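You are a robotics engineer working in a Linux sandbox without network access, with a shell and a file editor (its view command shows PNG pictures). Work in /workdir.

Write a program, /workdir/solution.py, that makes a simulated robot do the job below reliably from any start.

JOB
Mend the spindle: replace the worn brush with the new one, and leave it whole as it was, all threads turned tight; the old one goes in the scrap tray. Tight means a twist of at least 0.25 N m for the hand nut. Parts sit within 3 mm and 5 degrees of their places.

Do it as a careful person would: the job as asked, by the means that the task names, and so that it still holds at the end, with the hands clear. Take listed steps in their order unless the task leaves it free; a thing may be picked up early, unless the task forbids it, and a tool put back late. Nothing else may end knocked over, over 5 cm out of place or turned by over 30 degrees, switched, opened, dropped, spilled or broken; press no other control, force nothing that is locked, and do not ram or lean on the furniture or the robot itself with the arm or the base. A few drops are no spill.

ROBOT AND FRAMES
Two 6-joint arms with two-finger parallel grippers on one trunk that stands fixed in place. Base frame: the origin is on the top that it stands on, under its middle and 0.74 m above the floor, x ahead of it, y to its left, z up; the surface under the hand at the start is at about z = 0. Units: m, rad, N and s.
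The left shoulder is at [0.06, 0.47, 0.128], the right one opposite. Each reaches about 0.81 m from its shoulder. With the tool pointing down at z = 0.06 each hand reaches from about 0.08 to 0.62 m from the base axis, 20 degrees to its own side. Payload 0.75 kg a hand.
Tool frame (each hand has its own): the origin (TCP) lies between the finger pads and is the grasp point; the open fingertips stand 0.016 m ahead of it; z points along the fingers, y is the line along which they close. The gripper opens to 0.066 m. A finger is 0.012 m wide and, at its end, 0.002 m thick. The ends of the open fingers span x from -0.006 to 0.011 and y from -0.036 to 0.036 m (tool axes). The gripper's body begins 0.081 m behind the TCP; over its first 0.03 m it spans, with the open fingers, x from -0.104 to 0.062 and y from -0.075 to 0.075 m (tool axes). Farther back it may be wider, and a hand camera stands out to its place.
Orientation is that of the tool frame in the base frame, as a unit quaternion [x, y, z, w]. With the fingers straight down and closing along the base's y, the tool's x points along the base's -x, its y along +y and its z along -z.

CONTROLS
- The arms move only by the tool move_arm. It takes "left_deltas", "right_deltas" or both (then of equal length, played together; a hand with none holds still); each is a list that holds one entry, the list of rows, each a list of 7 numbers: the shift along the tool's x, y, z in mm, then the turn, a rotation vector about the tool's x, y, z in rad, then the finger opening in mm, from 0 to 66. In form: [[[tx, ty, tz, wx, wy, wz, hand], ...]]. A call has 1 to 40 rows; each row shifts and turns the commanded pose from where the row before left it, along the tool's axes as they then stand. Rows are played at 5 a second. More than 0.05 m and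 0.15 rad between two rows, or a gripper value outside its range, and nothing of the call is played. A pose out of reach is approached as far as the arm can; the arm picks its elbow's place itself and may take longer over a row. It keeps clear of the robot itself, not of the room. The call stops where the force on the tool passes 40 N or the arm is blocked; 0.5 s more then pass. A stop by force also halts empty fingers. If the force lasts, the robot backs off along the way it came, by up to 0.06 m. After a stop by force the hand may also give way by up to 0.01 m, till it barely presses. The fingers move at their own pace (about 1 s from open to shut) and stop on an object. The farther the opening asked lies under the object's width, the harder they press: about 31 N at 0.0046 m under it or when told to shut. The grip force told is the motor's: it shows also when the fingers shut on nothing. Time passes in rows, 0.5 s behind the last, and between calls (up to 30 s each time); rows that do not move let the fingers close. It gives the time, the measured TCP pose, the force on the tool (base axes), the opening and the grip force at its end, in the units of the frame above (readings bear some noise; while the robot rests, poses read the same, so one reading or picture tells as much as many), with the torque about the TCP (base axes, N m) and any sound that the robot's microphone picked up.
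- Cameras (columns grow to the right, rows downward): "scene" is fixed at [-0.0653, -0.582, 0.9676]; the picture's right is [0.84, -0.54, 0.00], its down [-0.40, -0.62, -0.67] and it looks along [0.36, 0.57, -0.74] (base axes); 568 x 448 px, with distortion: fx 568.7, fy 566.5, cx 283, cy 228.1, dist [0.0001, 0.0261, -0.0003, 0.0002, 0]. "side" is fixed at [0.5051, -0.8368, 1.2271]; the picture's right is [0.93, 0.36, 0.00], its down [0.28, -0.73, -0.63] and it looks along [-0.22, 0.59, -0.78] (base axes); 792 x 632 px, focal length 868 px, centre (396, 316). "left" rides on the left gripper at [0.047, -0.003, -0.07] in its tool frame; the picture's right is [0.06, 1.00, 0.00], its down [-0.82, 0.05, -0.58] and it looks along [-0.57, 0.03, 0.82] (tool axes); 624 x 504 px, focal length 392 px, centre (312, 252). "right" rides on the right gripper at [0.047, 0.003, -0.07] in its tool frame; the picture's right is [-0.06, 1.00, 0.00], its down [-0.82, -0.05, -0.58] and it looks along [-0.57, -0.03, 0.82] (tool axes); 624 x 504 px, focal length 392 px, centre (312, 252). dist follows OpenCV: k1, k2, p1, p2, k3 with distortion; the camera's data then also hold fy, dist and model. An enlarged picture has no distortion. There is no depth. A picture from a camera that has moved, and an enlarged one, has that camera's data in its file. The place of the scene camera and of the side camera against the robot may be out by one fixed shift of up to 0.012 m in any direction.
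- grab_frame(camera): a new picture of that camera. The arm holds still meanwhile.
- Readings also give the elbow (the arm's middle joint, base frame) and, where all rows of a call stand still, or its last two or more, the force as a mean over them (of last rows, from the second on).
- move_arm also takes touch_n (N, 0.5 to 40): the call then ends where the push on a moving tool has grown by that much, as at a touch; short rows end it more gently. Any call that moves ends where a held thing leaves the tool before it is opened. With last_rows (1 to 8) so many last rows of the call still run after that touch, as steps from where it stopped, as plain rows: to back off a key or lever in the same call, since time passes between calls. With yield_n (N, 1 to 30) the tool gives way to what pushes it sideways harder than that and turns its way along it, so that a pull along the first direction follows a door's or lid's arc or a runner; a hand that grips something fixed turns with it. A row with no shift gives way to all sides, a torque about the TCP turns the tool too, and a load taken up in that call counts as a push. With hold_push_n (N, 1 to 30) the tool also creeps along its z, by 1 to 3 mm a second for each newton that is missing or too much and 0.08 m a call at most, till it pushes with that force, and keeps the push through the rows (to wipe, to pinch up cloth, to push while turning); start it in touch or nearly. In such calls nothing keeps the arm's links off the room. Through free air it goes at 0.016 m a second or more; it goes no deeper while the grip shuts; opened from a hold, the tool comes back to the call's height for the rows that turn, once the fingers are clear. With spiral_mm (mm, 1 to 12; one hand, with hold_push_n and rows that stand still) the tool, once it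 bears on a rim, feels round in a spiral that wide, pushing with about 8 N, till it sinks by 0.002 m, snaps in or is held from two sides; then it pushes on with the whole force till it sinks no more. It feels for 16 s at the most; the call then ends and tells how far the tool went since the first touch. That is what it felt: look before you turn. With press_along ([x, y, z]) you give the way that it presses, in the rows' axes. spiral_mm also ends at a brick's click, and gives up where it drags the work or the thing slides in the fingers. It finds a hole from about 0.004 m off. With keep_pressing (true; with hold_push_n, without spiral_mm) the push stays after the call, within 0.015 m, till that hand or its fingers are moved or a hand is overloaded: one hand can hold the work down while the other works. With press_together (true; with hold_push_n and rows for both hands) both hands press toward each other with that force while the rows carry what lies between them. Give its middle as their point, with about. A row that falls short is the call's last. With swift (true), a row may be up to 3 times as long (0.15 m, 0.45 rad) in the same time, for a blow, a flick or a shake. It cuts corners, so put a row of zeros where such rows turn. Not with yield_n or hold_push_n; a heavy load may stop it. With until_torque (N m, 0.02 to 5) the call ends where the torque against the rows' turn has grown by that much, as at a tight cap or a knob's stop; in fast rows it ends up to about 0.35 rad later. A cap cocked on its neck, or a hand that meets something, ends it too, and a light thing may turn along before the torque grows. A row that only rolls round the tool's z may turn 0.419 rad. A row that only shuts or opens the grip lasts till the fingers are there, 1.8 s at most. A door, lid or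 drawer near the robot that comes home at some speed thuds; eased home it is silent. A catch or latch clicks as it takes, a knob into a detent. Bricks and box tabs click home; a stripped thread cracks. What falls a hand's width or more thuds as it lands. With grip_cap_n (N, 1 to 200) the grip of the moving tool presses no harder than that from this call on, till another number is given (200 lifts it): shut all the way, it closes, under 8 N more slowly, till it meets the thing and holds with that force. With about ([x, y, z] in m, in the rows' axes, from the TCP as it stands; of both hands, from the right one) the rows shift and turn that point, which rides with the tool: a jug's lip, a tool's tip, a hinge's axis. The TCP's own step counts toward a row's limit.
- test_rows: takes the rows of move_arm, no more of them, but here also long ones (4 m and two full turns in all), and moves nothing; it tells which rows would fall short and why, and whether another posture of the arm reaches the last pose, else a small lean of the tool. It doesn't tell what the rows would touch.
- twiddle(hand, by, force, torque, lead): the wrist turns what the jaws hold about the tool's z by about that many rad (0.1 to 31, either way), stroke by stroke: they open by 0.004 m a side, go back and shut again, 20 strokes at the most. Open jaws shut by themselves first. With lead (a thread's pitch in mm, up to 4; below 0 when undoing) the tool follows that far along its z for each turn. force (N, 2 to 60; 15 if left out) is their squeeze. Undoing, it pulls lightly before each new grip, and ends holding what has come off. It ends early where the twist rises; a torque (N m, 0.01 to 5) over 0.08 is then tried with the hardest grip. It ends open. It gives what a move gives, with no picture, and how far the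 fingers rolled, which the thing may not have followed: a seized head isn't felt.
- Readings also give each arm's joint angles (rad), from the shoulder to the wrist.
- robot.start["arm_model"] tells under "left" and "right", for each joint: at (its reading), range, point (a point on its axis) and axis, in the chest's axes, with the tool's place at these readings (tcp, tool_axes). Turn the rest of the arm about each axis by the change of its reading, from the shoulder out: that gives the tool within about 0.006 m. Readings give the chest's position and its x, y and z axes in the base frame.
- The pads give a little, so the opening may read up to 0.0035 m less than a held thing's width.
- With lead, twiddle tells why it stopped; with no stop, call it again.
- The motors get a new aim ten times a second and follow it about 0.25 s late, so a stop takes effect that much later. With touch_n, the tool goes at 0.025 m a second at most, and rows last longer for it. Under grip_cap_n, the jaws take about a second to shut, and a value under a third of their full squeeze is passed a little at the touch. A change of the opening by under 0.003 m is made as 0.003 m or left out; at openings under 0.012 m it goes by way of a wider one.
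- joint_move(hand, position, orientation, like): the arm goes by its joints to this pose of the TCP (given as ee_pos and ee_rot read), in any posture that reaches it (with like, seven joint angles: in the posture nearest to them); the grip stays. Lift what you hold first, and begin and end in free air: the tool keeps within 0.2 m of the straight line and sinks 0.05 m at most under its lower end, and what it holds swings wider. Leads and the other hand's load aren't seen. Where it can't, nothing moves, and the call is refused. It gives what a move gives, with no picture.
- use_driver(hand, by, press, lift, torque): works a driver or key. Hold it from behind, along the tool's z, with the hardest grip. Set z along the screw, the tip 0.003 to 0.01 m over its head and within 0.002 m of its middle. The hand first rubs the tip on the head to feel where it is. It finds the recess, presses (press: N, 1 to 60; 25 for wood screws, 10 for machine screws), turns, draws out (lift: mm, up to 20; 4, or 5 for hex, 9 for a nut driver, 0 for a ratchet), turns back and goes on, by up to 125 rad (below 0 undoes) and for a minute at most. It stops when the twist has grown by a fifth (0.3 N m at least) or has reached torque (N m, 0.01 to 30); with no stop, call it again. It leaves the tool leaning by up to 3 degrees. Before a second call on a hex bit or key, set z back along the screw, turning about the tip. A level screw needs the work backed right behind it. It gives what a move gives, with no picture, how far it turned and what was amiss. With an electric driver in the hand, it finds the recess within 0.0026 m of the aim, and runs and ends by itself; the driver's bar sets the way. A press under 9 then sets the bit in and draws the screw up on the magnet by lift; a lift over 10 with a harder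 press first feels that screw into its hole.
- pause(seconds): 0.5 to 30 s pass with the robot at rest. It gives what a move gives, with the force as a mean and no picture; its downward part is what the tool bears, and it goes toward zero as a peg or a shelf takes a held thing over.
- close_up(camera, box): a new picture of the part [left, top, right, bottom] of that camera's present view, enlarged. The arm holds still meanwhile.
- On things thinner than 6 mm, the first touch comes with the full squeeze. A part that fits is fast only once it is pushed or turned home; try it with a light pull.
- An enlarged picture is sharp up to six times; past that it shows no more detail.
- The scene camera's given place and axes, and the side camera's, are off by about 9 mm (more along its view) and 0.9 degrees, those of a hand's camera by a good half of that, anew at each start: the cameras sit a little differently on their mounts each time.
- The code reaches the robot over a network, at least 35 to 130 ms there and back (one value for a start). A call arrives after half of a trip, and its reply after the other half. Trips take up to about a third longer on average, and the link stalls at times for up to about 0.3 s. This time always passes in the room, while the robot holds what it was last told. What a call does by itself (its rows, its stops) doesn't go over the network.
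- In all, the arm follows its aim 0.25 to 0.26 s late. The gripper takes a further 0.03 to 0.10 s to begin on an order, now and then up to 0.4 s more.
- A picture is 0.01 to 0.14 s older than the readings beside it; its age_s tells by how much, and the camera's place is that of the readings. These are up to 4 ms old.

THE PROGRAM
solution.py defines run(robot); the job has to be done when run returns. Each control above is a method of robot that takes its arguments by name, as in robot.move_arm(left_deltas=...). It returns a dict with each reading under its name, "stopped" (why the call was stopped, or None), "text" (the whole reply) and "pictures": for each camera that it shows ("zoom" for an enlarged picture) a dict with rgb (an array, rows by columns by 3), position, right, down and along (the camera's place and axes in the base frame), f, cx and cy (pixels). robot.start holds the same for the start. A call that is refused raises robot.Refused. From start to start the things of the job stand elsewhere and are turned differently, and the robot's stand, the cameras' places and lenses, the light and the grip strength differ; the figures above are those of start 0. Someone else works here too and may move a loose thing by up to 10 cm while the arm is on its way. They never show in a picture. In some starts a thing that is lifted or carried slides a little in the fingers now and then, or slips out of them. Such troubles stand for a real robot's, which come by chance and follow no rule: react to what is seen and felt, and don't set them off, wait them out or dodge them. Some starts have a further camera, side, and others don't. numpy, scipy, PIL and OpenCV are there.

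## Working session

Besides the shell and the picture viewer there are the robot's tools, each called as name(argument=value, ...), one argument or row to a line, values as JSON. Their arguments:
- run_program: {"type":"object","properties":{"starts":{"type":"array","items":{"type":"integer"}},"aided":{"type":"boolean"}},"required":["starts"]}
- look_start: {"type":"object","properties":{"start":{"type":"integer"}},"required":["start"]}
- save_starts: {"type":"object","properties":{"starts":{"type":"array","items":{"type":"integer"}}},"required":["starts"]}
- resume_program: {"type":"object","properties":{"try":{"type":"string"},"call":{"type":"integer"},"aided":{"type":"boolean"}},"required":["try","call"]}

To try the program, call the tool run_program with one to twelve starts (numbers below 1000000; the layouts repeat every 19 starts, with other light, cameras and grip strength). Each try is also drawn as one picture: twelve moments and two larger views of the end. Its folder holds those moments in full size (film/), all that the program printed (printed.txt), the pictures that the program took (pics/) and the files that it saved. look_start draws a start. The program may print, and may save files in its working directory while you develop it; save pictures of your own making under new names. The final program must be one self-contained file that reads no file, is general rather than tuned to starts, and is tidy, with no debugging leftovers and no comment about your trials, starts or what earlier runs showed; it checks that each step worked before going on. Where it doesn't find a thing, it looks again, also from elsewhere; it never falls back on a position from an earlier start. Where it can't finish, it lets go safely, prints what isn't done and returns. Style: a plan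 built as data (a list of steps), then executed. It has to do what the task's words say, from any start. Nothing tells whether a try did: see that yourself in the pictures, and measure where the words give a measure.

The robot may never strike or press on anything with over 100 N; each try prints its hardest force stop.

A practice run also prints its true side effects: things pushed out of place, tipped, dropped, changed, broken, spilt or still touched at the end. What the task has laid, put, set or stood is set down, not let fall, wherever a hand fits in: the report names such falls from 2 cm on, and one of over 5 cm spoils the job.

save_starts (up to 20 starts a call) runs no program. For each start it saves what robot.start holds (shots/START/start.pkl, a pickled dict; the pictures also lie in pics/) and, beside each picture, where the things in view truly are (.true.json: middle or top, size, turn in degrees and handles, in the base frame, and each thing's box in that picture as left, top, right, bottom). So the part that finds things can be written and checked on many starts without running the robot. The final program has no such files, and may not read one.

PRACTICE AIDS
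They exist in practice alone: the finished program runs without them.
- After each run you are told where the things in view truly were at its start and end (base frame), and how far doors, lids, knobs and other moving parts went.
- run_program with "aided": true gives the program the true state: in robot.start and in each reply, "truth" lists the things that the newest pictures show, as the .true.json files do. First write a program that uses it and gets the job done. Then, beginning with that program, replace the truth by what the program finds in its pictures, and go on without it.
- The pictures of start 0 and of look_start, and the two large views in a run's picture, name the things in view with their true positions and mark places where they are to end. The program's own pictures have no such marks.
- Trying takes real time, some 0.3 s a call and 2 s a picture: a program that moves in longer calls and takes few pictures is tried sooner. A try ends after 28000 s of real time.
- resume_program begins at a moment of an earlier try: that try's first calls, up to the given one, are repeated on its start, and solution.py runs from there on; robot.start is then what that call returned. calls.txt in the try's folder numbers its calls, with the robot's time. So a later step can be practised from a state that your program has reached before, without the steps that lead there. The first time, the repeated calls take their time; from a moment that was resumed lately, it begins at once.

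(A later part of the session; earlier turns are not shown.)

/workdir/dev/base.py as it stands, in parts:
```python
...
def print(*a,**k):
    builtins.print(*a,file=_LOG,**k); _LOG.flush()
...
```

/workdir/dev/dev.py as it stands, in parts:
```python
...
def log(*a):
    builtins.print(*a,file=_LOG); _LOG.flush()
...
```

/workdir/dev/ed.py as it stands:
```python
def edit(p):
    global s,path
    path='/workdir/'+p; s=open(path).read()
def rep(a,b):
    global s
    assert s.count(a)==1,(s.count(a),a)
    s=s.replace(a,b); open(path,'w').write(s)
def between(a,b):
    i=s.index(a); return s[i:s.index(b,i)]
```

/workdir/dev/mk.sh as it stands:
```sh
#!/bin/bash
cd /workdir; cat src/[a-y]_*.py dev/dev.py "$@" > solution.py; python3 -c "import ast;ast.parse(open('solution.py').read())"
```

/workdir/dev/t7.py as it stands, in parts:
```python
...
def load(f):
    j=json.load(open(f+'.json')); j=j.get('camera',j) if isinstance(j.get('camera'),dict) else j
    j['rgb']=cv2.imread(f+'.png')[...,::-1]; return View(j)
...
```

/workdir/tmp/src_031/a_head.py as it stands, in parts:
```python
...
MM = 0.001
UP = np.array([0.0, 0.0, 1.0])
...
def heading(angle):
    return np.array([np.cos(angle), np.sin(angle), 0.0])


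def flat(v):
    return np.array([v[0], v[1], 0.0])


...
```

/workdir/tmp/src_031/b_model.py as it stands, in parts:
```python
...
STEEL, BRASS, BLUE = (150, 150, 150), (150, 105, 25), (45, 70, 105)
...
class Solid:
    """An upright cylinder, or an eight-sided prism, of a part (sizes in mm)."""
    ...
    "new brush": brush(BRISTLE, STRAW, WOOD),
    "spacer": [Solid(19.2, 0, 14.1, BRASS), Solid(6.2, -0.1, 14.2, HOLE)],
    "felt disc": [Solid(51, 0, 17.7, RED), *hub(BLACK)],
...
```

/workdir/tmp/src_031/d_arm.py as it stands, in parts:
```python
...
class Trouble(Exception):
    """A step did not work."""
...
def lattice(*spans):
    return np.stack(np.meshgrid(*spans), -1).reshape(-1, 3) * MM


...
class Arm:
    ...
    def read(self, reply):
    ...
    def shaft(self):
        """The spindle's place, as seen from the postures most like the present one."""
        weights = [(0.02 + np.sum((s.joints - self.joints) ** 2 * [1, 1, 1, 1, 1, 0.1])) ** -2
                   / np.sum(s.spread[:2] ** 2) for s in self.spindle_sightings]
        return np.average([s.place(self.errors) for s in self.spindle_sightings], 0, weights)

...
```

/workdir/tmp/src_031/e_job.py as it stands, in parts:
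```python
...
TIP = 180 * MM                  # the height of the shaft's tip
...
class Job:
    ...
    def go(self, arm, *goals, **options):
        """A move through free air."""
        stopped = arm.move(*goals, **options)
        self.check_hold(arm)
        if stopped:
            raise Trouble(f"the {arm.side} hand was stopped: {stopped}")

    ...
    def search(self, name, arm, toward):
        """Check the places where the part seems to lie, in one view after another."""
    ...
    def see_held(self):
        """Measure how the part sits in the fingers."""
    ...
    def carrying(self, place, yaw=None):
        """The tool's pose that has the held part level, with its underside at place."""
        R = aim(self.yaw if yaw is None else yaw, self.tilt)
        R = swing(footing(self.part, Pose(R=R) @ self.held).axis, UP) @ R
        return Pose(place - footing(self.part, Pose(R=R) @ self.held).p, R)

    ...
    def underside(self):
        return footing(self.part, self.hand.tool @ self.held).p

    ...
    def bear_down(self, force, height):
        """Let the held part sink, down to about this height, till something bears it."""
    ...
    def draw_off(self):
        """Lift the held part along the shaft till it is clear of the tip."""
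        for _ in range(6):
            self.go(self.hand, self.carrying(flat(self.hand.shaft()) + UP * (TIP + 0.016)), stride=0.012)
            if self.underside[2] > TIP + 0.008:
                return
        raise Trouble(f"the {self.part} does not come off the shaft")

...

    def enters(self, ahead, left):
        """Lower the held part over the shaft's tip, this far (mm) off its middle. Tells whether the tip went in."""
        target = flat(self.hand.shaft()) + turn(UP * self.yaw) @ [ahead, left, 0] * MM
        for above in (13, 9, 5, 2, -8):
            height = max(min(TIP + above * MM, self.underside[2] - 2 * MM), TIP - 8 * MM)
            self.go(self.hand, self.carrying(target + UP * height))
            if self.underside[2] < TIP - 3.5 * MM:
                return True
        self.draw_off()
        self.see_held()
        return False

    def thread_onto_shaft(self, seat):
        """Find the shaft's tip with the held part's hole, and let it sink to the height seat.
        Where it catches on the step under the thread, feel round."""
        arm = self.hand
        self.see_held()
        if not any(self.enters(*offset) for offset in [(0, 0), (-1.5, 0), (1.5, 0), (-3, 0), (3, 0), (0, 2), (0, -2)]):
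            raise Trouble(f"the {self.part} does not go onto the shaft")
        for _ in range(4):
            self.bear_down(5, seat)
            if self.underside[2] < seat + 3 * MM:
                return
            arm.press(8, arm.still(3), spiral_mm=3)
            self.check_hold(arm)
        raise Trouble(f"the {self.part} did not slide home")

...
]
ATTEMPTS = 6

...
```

```bash
cd /workdir && for s in 53 58; do grep -n -B3 -A14 "slipped out" runs/031_start$s/log.txt | grep -v "grasp\|^--" | sed 's/ q=\[[^]]*\]//; s/  */ /g; s/\[ /[/g; s/ sp=.*//; s/stopped in row/row/; s/the commanded pose.*//' | cut -c1-150; echo =====; done
```

```text
341- L close_on grip t=593 p=[295. 529.7 21. ] F=[0. 0. 2.] Tz=-0.04 o=28.6 
342- L take_from_table* t=595 p=[293.4 529.1 39.9] F=[-0. 0. 0.] Tz=-0.01 o=0.0 row 3 (left hand): the held thing left the tool; 
343:!! Trying to put on the clamp flange: the clamp flange slipped out of the fingers. (call 287)
344- L regain grip t=597 p=[294.7 529.4 61. ] F=[0. 0. -0.] Tz=0.01 o=65.6 
345- L rise t=599 p=[293.1 529.1 238.6] F=[-2. 0. -4.] Tz=-0.03 o=65.6 miss [-1.6 -0.2 -3.4] 0.7
346- L travel t=601 p=[254. 518.6 329. ] F=[0. -0. -2.] Tz=0.02 o=65.6 miss [0.2 -0.5 -1. ] 0.4
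347- L travel t=603 p=[255.4 514.3 300.3] F=[1. -0. 2.] Tz=-0.03 o=65.6 miss [0.5 -0.4 0.3] 0.3
348- #48 identify like=0.92 up=1.00 share=0.94 n=203 p=[286.7 522.1 4. ] d=[-1. -0.1 4. ] lean=[0.28 -0.05]
349- GRIP clamp flange up=1 at [287. 522. 4.] axis [0. 0. 1.] -> left yaw-b 0.00 tilt 0 None cost 0.0
350- L travel t=607 p=[268.6 517.6 104.2] F=[0. -0. 2.] Tz=-0.03 o=65.6 miss [1.4 0. 0.3] 0.4
351- #49 see_loose share=0.81 n=183 p=[287.4 522.3 -0.2] d=[0.7 0.3 -4.1] lean=[0.04 0.07]
356- L close_on grip t=613 p=[288.5 523.7 21.2] F=[0. 0. 1.] Tz=-0.03 o=28.7 
357- L take_from_table* t=614 p=[286.3 522.9 39.2] F=[-0. -1. -4.] Tz=-0.01 o=28.6 miss [-0.8 -0.4 -0.6] 0.2
358- L travel* t=616 p=[286.7 522.8 173.6] F=[0. 0. -3.] Tz=-0.04 o=0.0 row 5 (left hand): the held thing left the tool; 
359- heard: thud | row 5 (left hand): the held thing left the tool; 
360:!! Trying to put on the clamp flange: the clamp flange slipped out of the fingers. (call 302)
361- L regain grip t=617 p=[287.9 523.1 195.2] F=[0. 0. -0.] Tz=-0.01 o=65.6 
362- L rise t=618 p=[287.5 522.8 237.7] F=[-1. -0. -2.] Tz=0.01 o=65.6 miss [-0.4 -0.3 -4.3] 0.4
363- L travel t=620 p=[256. 515.4 329.3] F=[1. -0. -2.] Tz=0.03 o=65.6 miss [1.2 0. -0.7] 0.7
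364- L travel t=622 p=[255.8 515.5 300.3] F=[1. 1. 1.] Tz=0.01 o=65.6 miss [0.8 1. 0.3] 0.4
365- #50 identify like=0.92 up=1.00 share=0.91 n=193 p=[281.2 520.9 3.9] d=[-1.5 0. 3.9] lean=[0.25 0.07]
366- GRIP clamp flange up=1 at [281. 521. 4.] axis [0. 0. 1.] -> left yaw-b -0.00 tilt 0 None cost 0.1
367- L travel t=626 p=[261.8 516.5 104.2] F=[1. 1. 3.] Tz=0.01 o=65.6 miss [0.1 0.1 0.5] 0.4
368- #51 see_loose share=0.82 n=187 p=[282.1 521.3 -0.4] d=[0.9 0.4 -4.1] lean=[0.04 0.05]
373- L close_on grip t=632 p=[283.8 521.6 20.7] F=[1. 0. 4.] Tz=-0.02 o=28.6 
374- L take_from_table* t=634 p=[281.5 520.8 39.1] F=[0. -0. -4.] Tz=-0.01 o=28.6 miss [-0.7 -0.4 -0.6] 0.4
=====
170- #25 see_held share=0.98 n=127 p=[230.2 149.9 190.6] d=[2. -1.8 -1.5] lean=[-0.43 0.14]
171- L travel* t=340 p=[513.6 673.4 72.8] F=[1. 1. 2.] Tz=-0.12 o=6.3 row 40 (left hand): the held thing left the tool; 
172- heard: thud | row 40 (left hand): the held thing left the tool; 
173:!! Trying to take off the spacer: the spacer slipped out of the fingers. (call 153)
174- L regain grip t=342 p=[508.2 673.1 92.9] F=[-0. -1. 0.] Tz=0.04 o=66.0 
175- L rise t=344 p=[507.1 671.7 243.9] F=[0. -0. -3.] Tz=0.06 o=66.0 miss [-1.1 -1.4 1.9] 0.2
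176- L travel t=347 p=[240.9 550.6 328.4] F=[-0. 1. -3.] Tz=-0.04 o=66.0 miss [-1.5 -1.2 -1.6] 0.4
177- L travel t=357 p=[419.7 637.5 302.3] F=[-5. -2. -4.] Tz=0.03 o=66.0 miss [2.1 2.2 2.3] 0.2
178- #26 identify like=0.86 up=1.00 share=0.96 n=159 p=[509. 678.5 5.4] d=[0.6 1.3 5.4] lean=[-0.68 0.12]
179- GRIP spacer up=1 at [507. 679. 2.] axis [0. 0. 1.] -> left yaw-b -0.45 tilt 42 None cost 0.5
180- L travel t=367 p=[417.8 679.5 100.5] F=[0. 1. 3.] Tz=-0.17 o=66.0 miss [-2.4 -0.7 -1.2] 0.4
181- #27 see_loose share=0.92 n=151 p=[508.6 679.5 -6.1] d=[1.5 0.4 -7.8] lean=[0.2 1.14]
185- L close_on grip t=373 p=[506.1 680.5 17.4] F=[-1. -1. 2.] Tz=0.08 o=39.3 
186- L take_from_table* t=374 p=[512.1 682.6 38.4] F=[0. -1. -5.] Tz=0.11 o=39.3 miss [1.7 2.1 -0.2] 0.5
187- L travel* t=378 p=[510.5 671.5 38.9] F=[0. 1. 2.] Tz=-0.15 o=39.3 miss [0.4 -3.4 -1.1] 0.3
287- L close_on grip t=541 p=[196.3 678.4 34.7] F=[1. 1. 2.] Tz=-0.06 o=34.5 
288- L take_from_table* t=542 p=[195.5 677.3 38.7] F=[0. -0. -5.] Tz=-0.02 o=34.5 miss [-0.2 -0.2 -0.4] 0.2
289- L travel* t=544 p=[194.5 676.9 155.6] F=[0. 0. -4.] Tz=-0.02 o=0.0 row 5 (left hand): the held thing left the tool; 
290:!! Trying to put on the felt disc: the felt disc slipped out of the fingers. (call 248)
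291- L regain grip t=545 p=[195.2 678.2 191.5] F=[0. 0. -0.] Tz=0.01 o=66.0 
292- L rise t=547 p=[195.1 678.1 237.9] F=[-1. -2. -4.] Tz=0.01 o=66.0 miss [-0.1 -0.1 -4.1] 0.5
293- L travel t=549 p=[168.5 638.3 325.7] F=[0. 0. -2.] Tz=-0.03 o=66.0 miss [-0.5 0.7 -4.3] 0.5
294- L travel t=561 p=[168.9 639.2 302.7] F=[0. 0. 2.] Tz=0.00 o=66.0 miss [-0.6 2. 2.7] 0.4
295- #41 identify like=0.97 up=1.00 share=0.85 n=320 p=[193.9 675.7 2.5] d=[-1.3 -0.8 2.5] lean=[-0.35 -0.19]
296- GRIP felt disc up=1 at [193. 675. 2.] axis [0. 0. 1.] -> left yaw-b -0.00 tilt 0 None cost 0.1
297- L travel t=571 p=[182.7 657. 101.8] F=[0. -1. 1.] Tz=-0.02 o=66.0 miss [0.2 -1.7 -0.3] 0.2
298- #42 see_loose share=0.79 n=305 p=[193.9 675.7 -1. ] d=[0.5 0.3 -3.2] lean=[0.06 0.33]
303- L close_on grip t=578 p=[194.6 677.1 34. ] F=[1. 2. 1.] Tz=0.01 o=34.2 
304- L take_from_table* t=579 p=[194. 675.8 36.5] F=[-1. 1. -4.] Tz=-0.03 o=34.2 miss [0. -0.2 -2.9] 0.2
=====
```

```bash
cd /workdir && cat > tmp/q.py <<'EOF'
import glob,re,numpy as np,collections,pickle
np.set_printoptions(precision=1,suppress=True,linewidth=200)
Z=collections.defaultdict(list); H=collections.defaultdict(list); D=collections.defaultdict(list); PRE=collections.defaultdict(list)
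for d in sorted(glob.glob('runs/022_*')+glob.glob('runs/031_*')):
    L=open(d+'/log.txt').read().split('\n'); S=pickle.load(open(d+'/states.pkl','rb')); sl=pickle.loads(S[12][1])['slanted']
    P=lambda l,k='p':np.array([float(v) for v in re.search(k+r'=\[([^\]]*)\]',l).group(1).split()])
    for i,l in enumerate(L):
        if l.startswith('=='):
            step=l.split('(')[0][5:].strip(); yaw=sl['right'] if 'brush' in step else sl['left'] if 'spacer' in step else -0.95
            R=np.array([[np.cos(yaw),np.sin(yaw),0],[-np.sin(yaw),np.cos(yaw),0],[0,0,1]]); key=(d[5:8],step)
        if 'see_loose' in l and ('put on' in step or 'start' in step): Z[key].append(P(l)[2])
        if 'see_held' in l and 'travel' in L[i-1]: D[key].append(R@P(l,' d'))
        if ' enters' in l and 'bear_down' in L[i+1]: H[key].append(R@P(l))
        if ' enters' in l and ' enters' not in L[i+1]: PRE[step].append((R@P(L[i-1]),'bear_down' in L[i+1],R@P(l)))
for k in Z: print(k,'z %.1f +- %.1f'%(np.mean(Z[k]),np.std(Z[k])),'hole',np.mean(H[k],0),np.std(H[k],0),'held d',np.mean(D[k],0) if D[k] else '')
for k,v in PRE.items():
    if 'brush' in k or 'spacer' in k:
        print(k); print(' ok  ',*[p for p,o,_ in v if o]); print(' fail',*[f'{p}>{q}' for p,o,q in v if not o])
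EOF
python3 tmp/q.py
```

```text
('022', 'put on the new brush') z 3.1 +- 1.8 hole [ -1.1  -0.1 172.9] [0.7 0.5 1.8] held d [ 5.2 -0.1 -2.2]
('022', 'put on the spacer') z -0.5 +- 1.0 hole [  1.5   0.2 173.3] [0.3 0.4 1. ] held d [ 3.2  0.3 -1.9]
('022', 'put on the felt disc') z -1.2 +- 0.4 hole [ -0.2  -0.  172.1] [0.3 0.4 1.3] held d [ 0.6  0.1 -1.1]
('022', 'put on the cotton mop') z -0.6 +- 0.5 hole [  0.1   0.1 172.4] [0.7 0.7 1. ] held d [ 0.6  0.1 -1.8]
('022', 'put on the clamp flange') z -0.4 +- 0.3 hole [  0.2  -0.1 172.1] [0.5 0.5 0.9] held d [ 0.9  0.2 -1.4]
('022', 'start the hand nut on its thread') z 0.2 +- 0.3 hole [ -0.1   0.7 172.8] [0.3 0.3 0.7] held d 
('031', 'put on the new brush') z 3.1 +- 1.9 hole [ -0.9  -0.1 172.6] [0.5 0.4 1.9] held d [ 4.2 -0.  -2.1]
('031', 'put on the spacer') z 0.2 +- 1.1 hole [  1.2   0.  172.8] [0.4 0.3 1. ] held d [ 3.2  0.1 -2.1]
('031', 'put on the felt disc') z -1.0 +- 0.6 hole [ -0.1   0.2 172.4] [0.2 0.5 0.5] held d [ 0.8  0.  -1.3]
('031', 'put on the cotton mop') z -0.6 +- 0.4 hole [ -0.1  -0.  172.3] [0.3 0.5 1. ] held d [ 0.9  0.1 -1.3]
('031', 'put on the clamp flange') z -0.4 +- 0.3 hole [  0.2  -0.1 172.1] [0.3 0.4 0.9] held d [ 0.9  0.1 -1.5]
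('031', 'start the hand nut on its thread') z 0.1 +- 0.3 hole [  0.1   0.4 172.9] [0.4 0.3 0.6] held d 
put on the new brush
 ok   [ -0.1   1.2 183. ] [ -1.8  -2.1 182.9] [ -1.7  -0.4 180. ] [ -1.2   0.1 182. ] [ -1.1  -0.1 180.1] [ -0.2   0.7 179.9] [ -0.2   0.1 181.6] [ -1.8  -1.  179.4] [ -4.    0.1 180.1] [ -2.   -0.6 178.6] [ -0.7   0.5 182.4] [  0.9   1.3 182.9] [ -1.1  -1.  180.8] [ -0.2   0.2 180.9] [ -0.6  -1.5 183.4] [ -1.7  -1.8 182.1] [ -1.6  -1.3 180. ] [ -1.9   1.5 183.8] [ -2.   -0.3 180.4] [  0.5   1.7 184.7] [ -0.8  -0.3 180.7] [ -0.2  -0.  181.1] [ -0.6   0.3 183.2] [ -0.5  -1.4 180.9]
 fail [ -0.4   0.1 184.9]>[  1.7  -0.8 179.3] [ -0.9  -2.8 182.8]>[  0.9  -2.6 179.9] [ -0.1   1.  182.7]>[  2.2   2.6 180. ] [  1.3   1.1 180.3]>[  1.    1.1 180.4] [  0.5   1.9 184.7]>[  2.   -0.2 179.9] [ -0.2  -1.7 183.3]>[  0.9  -2.7 179.8] [ -1.8  -1.6 179.9]>[ -0.3  -2.2 179.7] [  1.5   0.5 180. ]>[  3.1  -1.1 179.6] [  1.    1.  182.4]>[  2.4   0.2 179.8] [  0.1  -0.5 181.5]>[  1.8   0.6 179.1] [  0.1   0.  183. ]>[  1.7  -0.7 179.6] [ -0.1   0.5 180.8]>[  1.9  -0.7 179.3] [ -0.7  -2.1 184.2]>[  1.8  -2.5 180.1]
put on the spacer
 ok   [  1.   -0.  181.4] [ -0.2  -1.1 182.2] [  0.4   0.5 183.7] [ -0.4  -0.5 180.6] [  0.5   0.3 181.6] [ -0.1   0.1 182. ] [  1.6  -0.5 179.9] [ -0.2   0.7 180.4] [ -1.1  -1.1 181.3] [ -1.1  -0.5 179. ] [ -0.2  -1.  181.7] [  0.4   0.6 181.4] [ -0.   -0.7 182.5] [  0.3   0.7 179.8] [ -0.4  -0.1 182.6] [  0.5   0.8 180.8] [  0.   -1.3 181.4] [ -0.5  -1.4 182.2] [ -0.    0.4 181.4] [ -1.    0.3 181.5] [  1.6   1.8 181. ] [ -0.2  -0.1 182.3] [  0.2   1.6 182. ] [  0.5   0.8 180.8]
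 fail [ -1.1  -0.4 181.7]>[  1.9  -2.1 178.8] [ -1.2  -0.4 183.1]>[  0.6  -1.  178.8] [  0.2   0.  181.8]>[  1.6  -1.7 178.6] [ -0.9   1.8 181.7]>[  2.   -0.6 178. ] [ -0.2  -0.8 182.1]>[  3.1  -2.9 178.8]
```

```bash
cd /workdir && cat > tmp/p.py <<'EOF'
exec(open('/workdir/dev/ed.py').read())
edit('src/b_model.py')
rep("Solid(19.2, 0, 14.1, BRASS)","Solid(19, 0, 14.1, BRASS)")
edit('src/e_job.py')
rep(between('    def enters(self, ahead, left):','''        for _ in range(4):
            self.bear_down(5, seat)'''),'''    def enters(self, offset):
        """Lower the held part over the shaft's tip, this far off its middle. Tells whether the tip went in.
        A slanted hand slides ahead as it pushes, so it starts short."""
        target = flat(self.hand.shaft()) + offset - 2 * MM * np.sin(self.tilt) * heading(self.yaw)
        for above in (13, 9, 5, 2, -8):
            height = max(min(TIP + above * MM, self.underside[2] - 2 * MM), TIP - 8 * MM)
            self.go(self.hand, self.carrying(target + UP * height))
            if self.underside[2] < TIP - 3.5 * MM:
                return True
        return False

    def find_tip(self):
        """Feel for the shaft's tip with the held part's hole, always at the likeliest spot not yet tried."""
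        span = np.arange(-6, 6.1, 0.5)
        spots = sorted(lattice(span, span, [0]), key=np.linalg.norm)
        for _ in range(12):
            self.see_held()
            if self.enters(spots[0]):
                return
            tried = flat(self.underside - self.hand.shaft())
            spots = [spot for spot in spots[1:] if np.linalg.norm(spot - tried) > 1.5 * MM]
            self.draw_off()
        raise Trouble(f"the {self.part} does not go onto the shaft")

    def thread_onto_shaft(self, seat):
        """Let the held part sink along the shaft to the height seat. Where it catches on the step
        under the thread, feel round."""
        arm = self.hand
        self.find_tip()
''')
rep("ATTEMPTS = 6","ATTEMPTS = 8")
EOF
python3 tmp/p.py; sed -i 's/^SEED=.*/SEED=1/' dev/e10.py; dev/mk.sh dev/e7.py dev/e10.py
```

```text
(no output)
```

run_program(
  starts=[12,13,14,15,16,17,18,19,20,21,22,24],
  aided=true,
)

```text
start 12: the program ran to its end; ended at 706 s after 309 calls; force stops 7, the hardest at 64 N; side effects: none; picture: runs/032_start12/film.png
truly, at the start (base frame, m): new brush middle [0.351, -0.013, 0.016], turned -12.0 degrees; felt disc middle [0.28, 0.1, 0.1], turned -90.0 degrees; cotton mop middle [0.28, 0.1, 0.131], turned -90.0 degrees; clamp flange middle [0.28, 0.1, 0.155], turned -90.0 degrees; hand nut middle [0.28, 0.1, 0.174], turned -90.0 degrees; worn brush middle [0.28, 0.1, 0.056], turned -90.0 degrees; scrap tray top [0.2, -0.205, 0.004], turned -77.0 degrees; scrap tray middle [0.2, -0.205, 0.013], turned -77.0 degrees; leaflet middle [0.578, 0.035, 0.133], turned -90.0 degrees
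truly, at the end (base frame, m): new brush middle [0.28, 0.1, 0.056], turned -2.0 degrees; spacer middle [0.281, 0.1, 0.078], turned -91.0 degrees; felt disc middle [0.225, 0.204, 0.016], turned -82.0 degrees; cotton mop middle [0.356, 0.301, 0.016], turned -60.0 degrees; clamp flange middle [0.295, 0.397, 0.009], turned -39.0 degrees; hand nut middle [0.241, 0.309, 0.011], turned 159.0 degrees; worn brush middle [0.203, -0.198, 0.02], turned -81.0 degrees; scrap tray top [0.2, -0.205, 0.004], turned -77.0 degrees; scrap tray middle [0.2, -0.205, 0.013], turned -77.0 degrees
DROP felt disc at [247. 145. 208.] -> ([225, 204, 16], 0)
Trying to put on the felt disc: the felt disc slipped out of the fingers. @238
Trying to put on the felt disc: the left hand was stopped: stopped in row 2 (left hand): the force on the tool passed its limit at 56 N (the readings  @252
Trying to put on the felt disc: the left hand was stopped: stopped in row 2 (left hand): the force on the tool passed its limit at 48 N (the readings  @261
Trying to put on the felt disc: the left hand was stopped: stopped in row 2 (left hand): the force on the tool passed its limit at 49 N (the readings  @271
Trying to put on the felt disc: the left hand was stopped: stopped in row 2 (left hand): the force on the tool passed its limit at 49 N (the readings  @280
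Trying to put on the felt disc: the left hand was stopped: stopped in row 2 (left hand): the force on the tool passed its limit at 64 N (the readings  @289
Trying to put on the felt disc: the left hand was stopped: stopped in row 2 (left hand): the force on the tool passed its limit at 60 N (the readings  @298
Trying to put on the felt disc: the left hand was stopped: stopped in row 2 (left hand): the force on the tool passed its limit at 62 N (the readings  @307
Not done: put on the felt disc; put on the cotton mop; put on the clamp flange; start the hand nut on its thread; turn the hand nut tight; check the s @309

start 13: the program ran to its end; ended at 803 s after 396 calls; force stops 0; side effects: none; picture: runs/032_start13/film.png
truly, at the start (base frame, m): new brush middle [0.085, -0.163, 0.016], turned 70.0 degrees; felt disc middle [0.28, 0.15, 0.1], turned -90.0 degrees; cotton mop middle [0.28, 0.15, 0.131], turned -90.0 degrees; clamp flange middle [0.28, 0.15, 0.155], turned -90.0 degrees; hand nut middle [0.28, 0.15, 0.174], turned -90.0 degrees; worn brush middle [0.28, 0.15, 0.056], turned -90.0 degrees; scrap tray top [0.44, -0.225, 0.004], turned -90.0 degrees; leaflet middle [0.582, 0.103, 0.133], turned -95.0 degrees; scrap tray middle [0.44, -0.225, 0.013], turned -90.0 degrees
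truly, at the end (base frame, m): new brush middle [0.28, 0.151, 0.056], turned 20.0 degrees; felt disc middle [0.28, 0.15, 0.101], turned -82.0 degrees; cotton mop middle [0.28, 0.15, 0.131], turned -84.0 degrees; clamp flange middle [0.28, 0.15, 0.155], turned -77.0 degrees; hand nut middle [0.28, 0.15, 0.174], turned -63.0 degrees; worn brush middle [0.447, -0.221, 0.02], turned -128.0 degrees
DROP clamp flange at [276. 149. 171.] -> ([280, 150, 156], 0)
Trying to take off the clamp flange: the clamp flange slipped out of the fingers. @100
DROP hand nut at [274. 358. 183.] -> ([279, 360, 11], 0)
Trying to start the hand nut on its thread: the hand nut slipped out of the fingers. @328
The spindle is mended. @396

start 14: the program ran to its end; ended at 821 s after 409 calls; force stops 0; side effects: none; picture: runs/032_start14/film.png
truly, at the start (base frame, m): new brush middle [0.199, -0.062, 0.016], turned -144.0 degrees; felt disc middle [0.28, 0.15, 0.1], turned -90.0 degrees; cotton mop middle [0.28, 0.15, 0.131], turned -90.0 degrees; clamp flange middle [0.28, 0.15, 0.155], turned -90.0 degrees; hand nut middle [0.28, 0.15, 0.174], turned -90.0 degrees; worn brush middle [0.28, 0.15, 0.056], turned -90.0 degrees; scrap tray top [0.44, -0.225, 0.004], turned -90.0 degrees; leaflet middle [0.521, 0.125, 0.133], turned -90.0 degrees; scrap tray middle [0.44, -0.225, 0.013], turned -90.0 degrees
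truly, at the end (base frame, m): new brush middle [0.28, 0.151, 0.056], turned -151.0 degrees; spacer middle [0.28, 0.15, 0.078], turned -149.0 degrees; felt disc middle [0.28, 0.151, 0.101], turned -85.0 degrees; cotton mop middle [0.28, 0.15, 0.131], turned -81.0 degrees; clamp flange middle [0.28, 0.15, 0.155], turned -76.0 degrees; hand nut middle [0.28, 0.15, 0.174], turned -62.0 degrees; worn brush middle [0.443, -0.222, 0.02], turned -124.0 degrees; scrap tray top [0.44, -0.225, 0.004], turned -90.0 degrees
DROP spacer at [247. 187. 225.] -> ([280, 150, 78], 0)
Trying to take off the spacer: the spacer slipped out of the fingers. @157
DROP spacer at [295. 275. 228.] -> None
Trying to put on the spacer: the spacer slipped out of the fingers. @234
The spindle is mended. @409

start 15: the program ran to its end; ended at 1342 s after 462 calls; force stops 0; side effects: none; picture: runs/032_start15/film.png
truly, at the start (base frame, m): new brush middle [0.315, 0.025, 0.016], turned -98.0 degrees; felt disc middle [0.23, 0.1, 0.1], turned -90.0 degrees; cotton mop middle [0.23, 0.1, 0.131], turned -90.0 degrees; clamp flange middle [0.23, 0.1, 0.155], turned -90.0 degrees; hand nut middle [0.23, 0.1, 0.174], turned -90.0 degrees; worn brush middle [0.23, 0.1, 0.056], turned -90.0 degrees; scrap tray top [0.39, -0.275, 0.004], turned -90.0 degrees; leaflet middle [0.492, 0.23, 0.133], turned -88.0 degrees; scrap tray middle [0.39, -0.275, 0.013], turned -90.0 degrees
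truly, at the end (base frame, m): new brush middle [0.315, 0.025, 0.016], turned -98.0 degrees; felt disc middle [0.289, 0.528, 0.016], turned -10.0 degrees; cotton mop middle [-0.046, 0.204, 0.016], turned -139.0 degrees; clamp flange middle [0.236, 0.312, 0.009], turned -64.0 degrees; hand nut middle [0.061, 0.231, 0.011], turned -111.0 degrees; worn brush middle [0.23, 0.1, 0.056], turned -90.0 degrees; scrap tray top [0.39, -0.275, 0.004], turned -90.0 degrees; leaflet middle [0.492, 0.23, 0.133], turned -88.0 degrees
DROP hand nut at [188. 268. 228.] -> ([196, 167, 16], 165)
Trying to take off the hand nut: the hand nut slipped out of the fingers. @91
DROP hand nut at [ 24. 143.  42.] -> ([-6, 161, 11], 180)
Trying to take off the hand nut: the hand nut slipped out of the fingers. @124
DROP spacer at [-99.  67. 213.] -> ([-51, 131, 19], 90)
Trying to take off the spacer: the spacer slipped out of the fingers. @255
DROP spacer at [-108.   54.  159.] -> ([-106, 58, 173], 90)
Trying to take off the spacer: the right hand was stopped: slipped. @296
Trying to take off the spacer: the fingers did not close on the spacer. @315
Trying to take off the spacer: the spacer was not found. @344
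Trying to take off the spacer: the spacer was not found. @373
Trying to take off the spacer: the spacer was not found. @402
Trying to take off the spacer: the spacer was not found. @431
Trying to take off the spacer: the spacer was not found. @460
Not done: take off the spacer; put the worn brush in the scrap tray; put on the new brush; put on the spacer; put on the felt disc; put on the cotton  @462

start 16: the program ran to its end; ended at 926 s after 441 calls; force stops 0; side effects: none; picture: runs/032_start16/film.png
truly, at the start (base frame, m): new brush middle [0.186, -0.096, 0.016], turned -150.0 degrees; felt disc middle [0.28, 0.15, 0.1], turned -90.0 degrees; cotton mop middle [0.28, 0.15, 0.131], turned -90.0 degrees; clamp flange middle [0.28, 0.15, 0.155], turned -90.0 degrees; hand nut middle [0.28, 0.15, 0.174], turned -90.0 degrees; worn brush middle [0.28, 0.15, 0.056], turned -90.0 degrees; scrap tray top [0.44, -0.225, 0.004], turned -90.0 degrees; leaflet middle [0.507, 0.119, 0.133], turned -80.0 degrees; scrap tray middle [0.44, -0.225, 0.013], turned -90.0 degrees
truly, at the end (base frame, m): new brush middle [0.28, 0.151, 0.056], turned -160.0 degrees; spacer middle [0.281, 0.15, 0.078], turned -102.0 degrees; felt disc middle [0.28, 0.15, 0.101], turned -89.0 degrees; cotton mop middle [0.28, 0.15, 0.131], turned -85.0 degrees; clamp flange middle [0.28, 0.15, 0.155], turned -89.0 degrees; hand nut middle [0.28, 0.15, 0.174], turned 165.0 degrees; worn brush middle [0.449, -0.217, 0.02], turned -16.0 degrees; scrap tray top [0.44, -0.225, 0.004], turned -90.0 degrees
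DROP hand nut at [295. 410. 214.] -> ([291, 289, 11], 0)
Trying to take off the hand nut: the hand nut slipped out of the fingers. @87
DROP cotton mop at [275. 145. 151.] -> ([280, 150, 132], 0)
Trying to take off the cotton mop: the cotton mop slipped out of the fingers. @136
DROP worn brush at [238.  45. 210.] -> None
Trying to put the worn brush in the scrap tray: the worn brush slipped out of the fingers. @206
DROP cotton mop at [281. 345. 212.] -> ([346, 446, 28], 15)
Trying to put on the cotton mop: the cotton mop slipped out of the fingers. @325
The spindle is mended. @441

start 17: the program ran to its end; ended at 798 s after 414 calls; force stops 0; side effects: none; picture: runs/032_start17/film.png
truly, at the start (base frame, m): new brush middle [0.211, 0.005, 0.016], turned 142.0 degrees; felt disc middle [0.28, 0.15, 0.1], turned -90.0 degrees; cotton mop middle [0.28, 0.15, 0.131], turned -90.0 degrees; clamp flange middle [0.28, 0.15, 0.155], turned -90.0 degrees; hand nut middle [0.28, 0.15, 0.174], turned -90.0 degrees; worn brush middle [0.28, 0.15, 0.056], turned -90.0 degrees; scrap tray top [0.24, -0.192, 0.004], turned -95.0 degrees; leaflet middle [0.528, 0.108, 0.133], turned -107.0 degrees; scrap tray middle [0.24, -0.192, 0.013], turned -95.0 degrees
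truly, at the end (base frame, m): new brush middle [0.28, 0.15, 0.056], turned 145.0 degrees; felt disc middle [0.28, 0.15, 0.101], turned -79.0 degrees; cotton mop middle [0.28, 0.15, 0.131], turned -87.0 degrees; clamp flange middle [0.28, 0.15, 0.155], turned -79.0 degrees; hand nut middle [0.28, 0.15, 0.174], turned -17.0 degrees; worn brush middle [0.244, -0.187, 0.02], turned -93.0 degrees; scrap tray top [0.24, -0.192, 0.004], turned -95.0 degrees; scrap tray middle [0.24, -0.192, 0.013], turned -95.0 degrees
DROP hand nut at [214. 287. 227.] -> ([209, 282, 11], 0)
Trying to take off the hand nut: the hand nut slipped out of the fingers. @91
DROP spacer at [273. 146. 186.] -> ([279, 150, 78], 0)
Trying to take off the spacer: the spacer slipped out of the fingers. @174
The spindle is mended. @414

start 18: the program ran to its end; ended at 858 s after 419 calls; force stops 0; side effects: none; picture: runs/032_start18/film.png
truly, at the start (base frame, m): new brush middle [0.21, -0.09, 0.016], turned 79.0 degrees; felt disc middle [0.28, 0.15, 0.1], turned -90.0 degrees; cotton mop middle [0.28, 0.15, 0.131], turned -90.0 degrees; clamp flange middle [0.28, 0.15, 0.155], turned -90.0 degrees; hand nut middle [0.28, 0.15, 0.174], turned -90.0 degrees; worn brush middle [0.28, 0.15, 0.056], turned -90.0 degrees; scrap tray top [0.44, -0.225, 0.004], turned -90.0 degrees; leaflet middle [0.505, 0.18, 0.133], turned -76.0 degrees; scrap tray middle [0.44, -0.225, 0.013], turned -90.0 degrees
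truly, at the end (base frame, m): new brush middle [0.28, 0.15, 0.056], turned 78.0 degrees; felt disc middle [0.28, 0.15, 0.101], turned -89.0 degrees; cotton mop middle [0.28, 0.149, 0.131], turned -79.0 degrees; clamp flange middle [0.28, 0.15, 0.155], turned -79.0 degrees; hand nut middle [0.28, 0.15, 0.174], turned -15.0 degrees; worn brush middle [0.447, -0.218, 0.02], turned -108.0 degrees; scrap tray top [0.44, -0.225, 0.004], turned -90.0 degrees; leaflet middle [0.505, 0.18, 0.133], turned -76.0 degrees
DROP hand nut at [299. 486.  68.] -> ([299, 484, 11], 0)
Trying to take off the hand nut: the hand nut slipped out of the fingers. @92
DROP cotton mop at [331. 507. 204.] -> ([255, 470, 16], 0)
Trying to take off the cotton mop: the cotton mop slipped out of the fingers. @142
Trying to put the worn brush in the scrap tray: the worn brush slipped out of the fingers. @204
The spindle is mended. @419

start 19: the program ran to its end; ended at 793 s after 390 calls; force stops 0; side effects: none; picture: runs/032_start19/film.png
truly, at the start (base frame, m): new brush middle [0.178, -0.146, 0.016], turned 81.0 degrees; felt disc middle [0.28, 0.2, 0.1], turned -90.0 degrees; cotton mop middle [0.28, 0.2, 0.131], turned -90.0 degrees; clamp flange middle [0.28, 0.2, 0.155], turned -90.0 degrees; hand nut middle [0.28, 0.2, 0.174], turned -90.0 degrees; worn brush middle [0.28, 0.2, 0.056], turned -90.0 degrees; scrap tray top [0.44, -0.175, 0.004], turned -90.0 degrees; leaflet middle [0.546, 0.352, 0.133], turned -78.0 degrees
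truly, at the end (base frame, m): new brush middle [0.28, 0.201, 0.056], turned 48.0 degrees; felt disc middle [0.28, 0.2, 0.101], turned -84.0 degrees; cotton mop middle [0.28, 0.2, 0.131], turned -89.0 degrees; clamp flange middle [0.28, 0.2, 0.155], turned -98.0 degrees; hand nut middle [0.28, 0.2, 0.174], turned -56.0 degrees; worn brush middle [0.447, -0.163, 0.02], turned -102.0 degrees; scrap tray top [0.44, -0.175, 0.004], turned -90.0 degrees; leaflet middle [0.546, 0.352, 0.133], turned -78.0 degrees
DROP felt disc at [236. 296. 212.] -> ([277, 359, 27], 14)
Trying to put on the felt disc: the felt disc slipped out of the fingers. @246
The spindle is mended. @390

start 20: the program ran to its end; ended at 1534 s after 405 calls; force stops 0; side effects: none; picture: runs/032_start20/film.png
truly, at the start (base frame, m): new brush middle [0.124, -0.074, 0.016], turned 75.0 degrees; felt disc middle [0.23, 0.15, 0.1], turned -90.0 degrees; cotton mop middle [0.23, 0.15, 0.131], turned -90.0 degrees; clamp flange middle [0.23, 0.15, 0.155], turned -90.0 degrees; hand nut middle [0.23, 0.15, 0.174], turned -90.0 degrees; worn brush middle [0.23, 0.15, 0.056], turned -90.0 degrees; scrap tray top [0.39, -0.225, 0.004], turned -90.0 degrees; leaflet middle [0.491, 0.306, 0.133], turned -71.0 degrees; scrap tray middle [0.39, -0.225, 0.013], turned -90.0 degrees
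truly, at the end (base frame, m): new brush middle [0.124, -0.074, 0.016], turned 75.0 degrees; spacer middle [0.416, 0.673, 0.019], turned -83.0 degrees; felt disc middle [0.198, 0.676, 0.016], turned 30.0 degrees; cotton mop middle [0.368, 0.635, 0.016], turned 1.0 degrees; clamp flange middle [0.284, 0.254, 0.009], turned -54.0 degrees; hand nut middle [0.267, 0.595, 0.011], turned -129.0 degrees; worn brush middle [0.23, 0.15, 0.056], turned -90.0 degrees; scrap tray top [0.39, -0.225, 0.004], turned -90.0 degrees; leaflet middle [0.491, 0.306, 0.133], turned -71.0 degrees
DROP spacer at [233. 302. 231.] -> ([183, 266, 7], 0)
Trying to take off the spacer: the spacer slipped out of the fingers. @150
DROP spacer at [410. 644. 229.] -> ([416, 673, 19], 122)
Trying to take off the spacer: the spacer slipped out of the fingers. @200
Trying to take off the spacer: the spacer was not found. @235
Trying to take off the spacer: the spacer was not found. @269
Trying to take off the spacer: the spacer was not found. @303
Trying to take off the spacer: the spacer was not found. @337
Trying to take off the spacer: the spacer was not found. @371
Trying to take off the spacer: the spacer was not found. @405
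Not done: take off the spacer; put the worn brush in the scrap tray; put on the new brush; put on the spacer; put on the felt disc; put on the cotton  @405

start 21: the program ran to its end; ended at 975 s after 455 calls; force stops 0; side effects: none; picture: runs/032_start21/film.png
truly, at the start (base frame, m): new brush middle [0.325, 0.06, 0.016], turned -37.0 degrees; felt disc middle [0.23, 0.2, 0.1], turned -90.0 degrees; cotton mop middle [0.23, 0.2, 0.131], turned -90.0 degrees; clamp flange middle [0.23, 0.2, 0.155], turned -90.0 degrees; hand nut middle [0.23, 0.2, 0.174], turned -90.0 degrees; worn brush middle [0.23, 0.2, 0.056], turned -90.0 degrees; scrap tray top [0.39, -0.175, 0.004], turned -90.0 degrees; leaflet middle [0.6, 0.108, 0.133], turned -88.0 degrees; scrap tray middle [0.39, -0.175, 0.013], turned -90.0 degrees
truly, at the end (base frame, m): new brush middle [0.23, 0.2, 0.056], turned 150.0 degrees; felt disc middle [0.23, 0.2, 0.101], turned -87.0 degrees; cotton mop middle [0.23, 0.2, 0.131], turned -94.0 degrees; clamp flange middle [0.23, 0.2, 0.155], turned -81.0 degrees; hand nut middle [0.23, 0.2, 0.174], turned -64.0 degrees; worn brush middle [0.397, -0.172, 0.02], turned -97.0 degrees; scrap tray top [0.39, -0.175, 0.004], turned -90.0 degrees; scrap tray middle [0.39, -0.175, 0.013], turned -90.0 degrees
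DROP new brush at [236. 198. 210.] -> ([215, 58, 18], 173)
Trying to put on the new brush: the new brush slipped out of the fingers. @189
DROP cotton mop at [269. 365. 214.] -> ([264, 444, 28], 15)
Trying to put on the cotton mop: the cotton mop slipped out of the fingers. @320
DROP hand nut at [299. 402. 123.] -> ([299, 401, 11], 0)
Trying to start the hand nut on its thread: the hand nut slipped out of the fingers. @382
The spindle is mended. @455

start 22: the program ran to its end; ended at 1058 s after 490 calls; force stops 0; side effects: none; picture: runs/032_start22/film.png
truly, at the start (base frame, m): new brush middle [0.285, -0.194, 0.016], turned 135.0 degrees; felt disc middle [0.28, 0.15, 0.1], turned -90.0 degrees; cotton mop middle [0.28, 0.15, 0.131], turned -90.0 degrees; clamp flange middle [0.28, 0.15, 0.155], turned -90.0 degrees; hand nut middle [0.28, 0.15, 0.174], turned -90.0 degrees; worn brush middle [0.28, 0.15, 0.056], turned -90.0 degrees; scrap tray top [0.316, -0.014, 0.004], turned -75.0 degrees; leaflet middle [0.592, 0.16, 0.133], turned -96.0 degrees; scrap tray middle [0.316, -0.014, 0.013], turned -75.0 degrees
truly, at the end (base frame, m): new brush middle [0.28, 0.151, 0.056], turned 138.0 degrees; felt disc middle [0.28, 0.15, 0.101], turned -81.0 degrees; cotton mop middle [0.28, 0.149, 0.131], turned -84.0 degrees; clamp flange middle [0.28, 0.15, 0.155], turned -79.0 degrees; hand nut middle [0.28, 0.15, 0.174], turned 28.0 degrees; worn brush middle [0.321, -0.01, 0.02], turned -91.0 degrees; scrap tray top [0.316, -0.014, 0.004], turned -75.0 degrees
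DROP felt disc at [217. 285. 213.] -> ([237, 229, 45], 42)
Trying to take off the felt disc: the felt disc slipped out of the fingers. @141
DROP felt disc at [296. 530. 213.] -> ([290, 581, 16], 0)
Trying to put on the felt disc: the felt disc slipped out of the fingers. @263
Trying to start the hand nut on its thread: the hand nut slipped out of the fingers. @344
DROP hand nut at [360. 345. 159.] -> ([449, 354, 11], 180)
Trying to start the hand nut on its thread: the hand nut slipped out of the fingers. @392
The spindle is mended. @490

start 24: the program ran to its end; ended at 799 s after 410 calls; force stops 0; side effects: none; picture: runs/032_start24/film.png
truly, at the start (base frame, m): new brush middle [0.212, 0.074, 0.016], turned -5.0 degrees; felt disc middle [0.28, 0.2, 0.1], turned -90.0 degrees; cotton mop middle [0.28, 0.2, 0.131], turned -90.0 degrees; clamp flange middle [0.28, 0.2, 0.155], turned -90.0 degrees; hand nut middle [0.28, 0.2, 0.174], turned -90.0 degrees; worn brush middle [0.28, 0.2, 0.056], turned -90.0 degrees; scrap tray top [0.254, -0.217, 0.004], turned -52.0 degrees; leaflet middle [0.586, 0.333, 0.133], turned -108.0 degrees; scrap tray middle [0.254, -0.217, 0.013], turned -52.0 degrees
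truly, at the end (base frame, m): new brush middle [0.28, 0.2, 0.056], turned -36.0 degrees; spacer middle [0.28, 0.2, 0.078], turned -99.0 degrees; felt disc middle [0.28, 0.2, 0.1], turned -82.0 degrees; cotton mop middle [0.28, 0.2, 0.131], turned -86.0 degrees; clamp flange middle [0.28, 0.2, 0.155], turned -75.0 degrees; hand nut middle [0.28, 0.2, 0.174], turned -71.0 degrees; worn brush middle [0.259, -0.215, 0.02], turned -70.0 degrees; scrap tray top [0.254, -0.217, 0.004], turned -52.0 degrees; scrap tray middle [0.254, -0.217, 0.013], turned -52.0 degrees
DROP worn brush at [270. 199. 140.] -> ([280, 200, 56], 0)
Trying to put the worn brush in the scrap tray: the worn brush slipped out of the fingers. @168
DROP new brush at [268. 201. 201.] -> ([280, 201, 56], 0)
Trying to put on the new brush: the new brush slipped out of the fingers. @224
DROP spacer at [364. 623. 230.] -> None
Trying to put on the spacer: the spacer slipped out of the fingers. @243
Trying to put on the spacer: the spacer slipped out of the fingers. @256
DROP spacer at [272. 201. 201.] -> ([280, 200, 78], 180)
Trying to put on the spacer: the spacer slipped out of the fingers. @274
The spindle is mended. @410
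```

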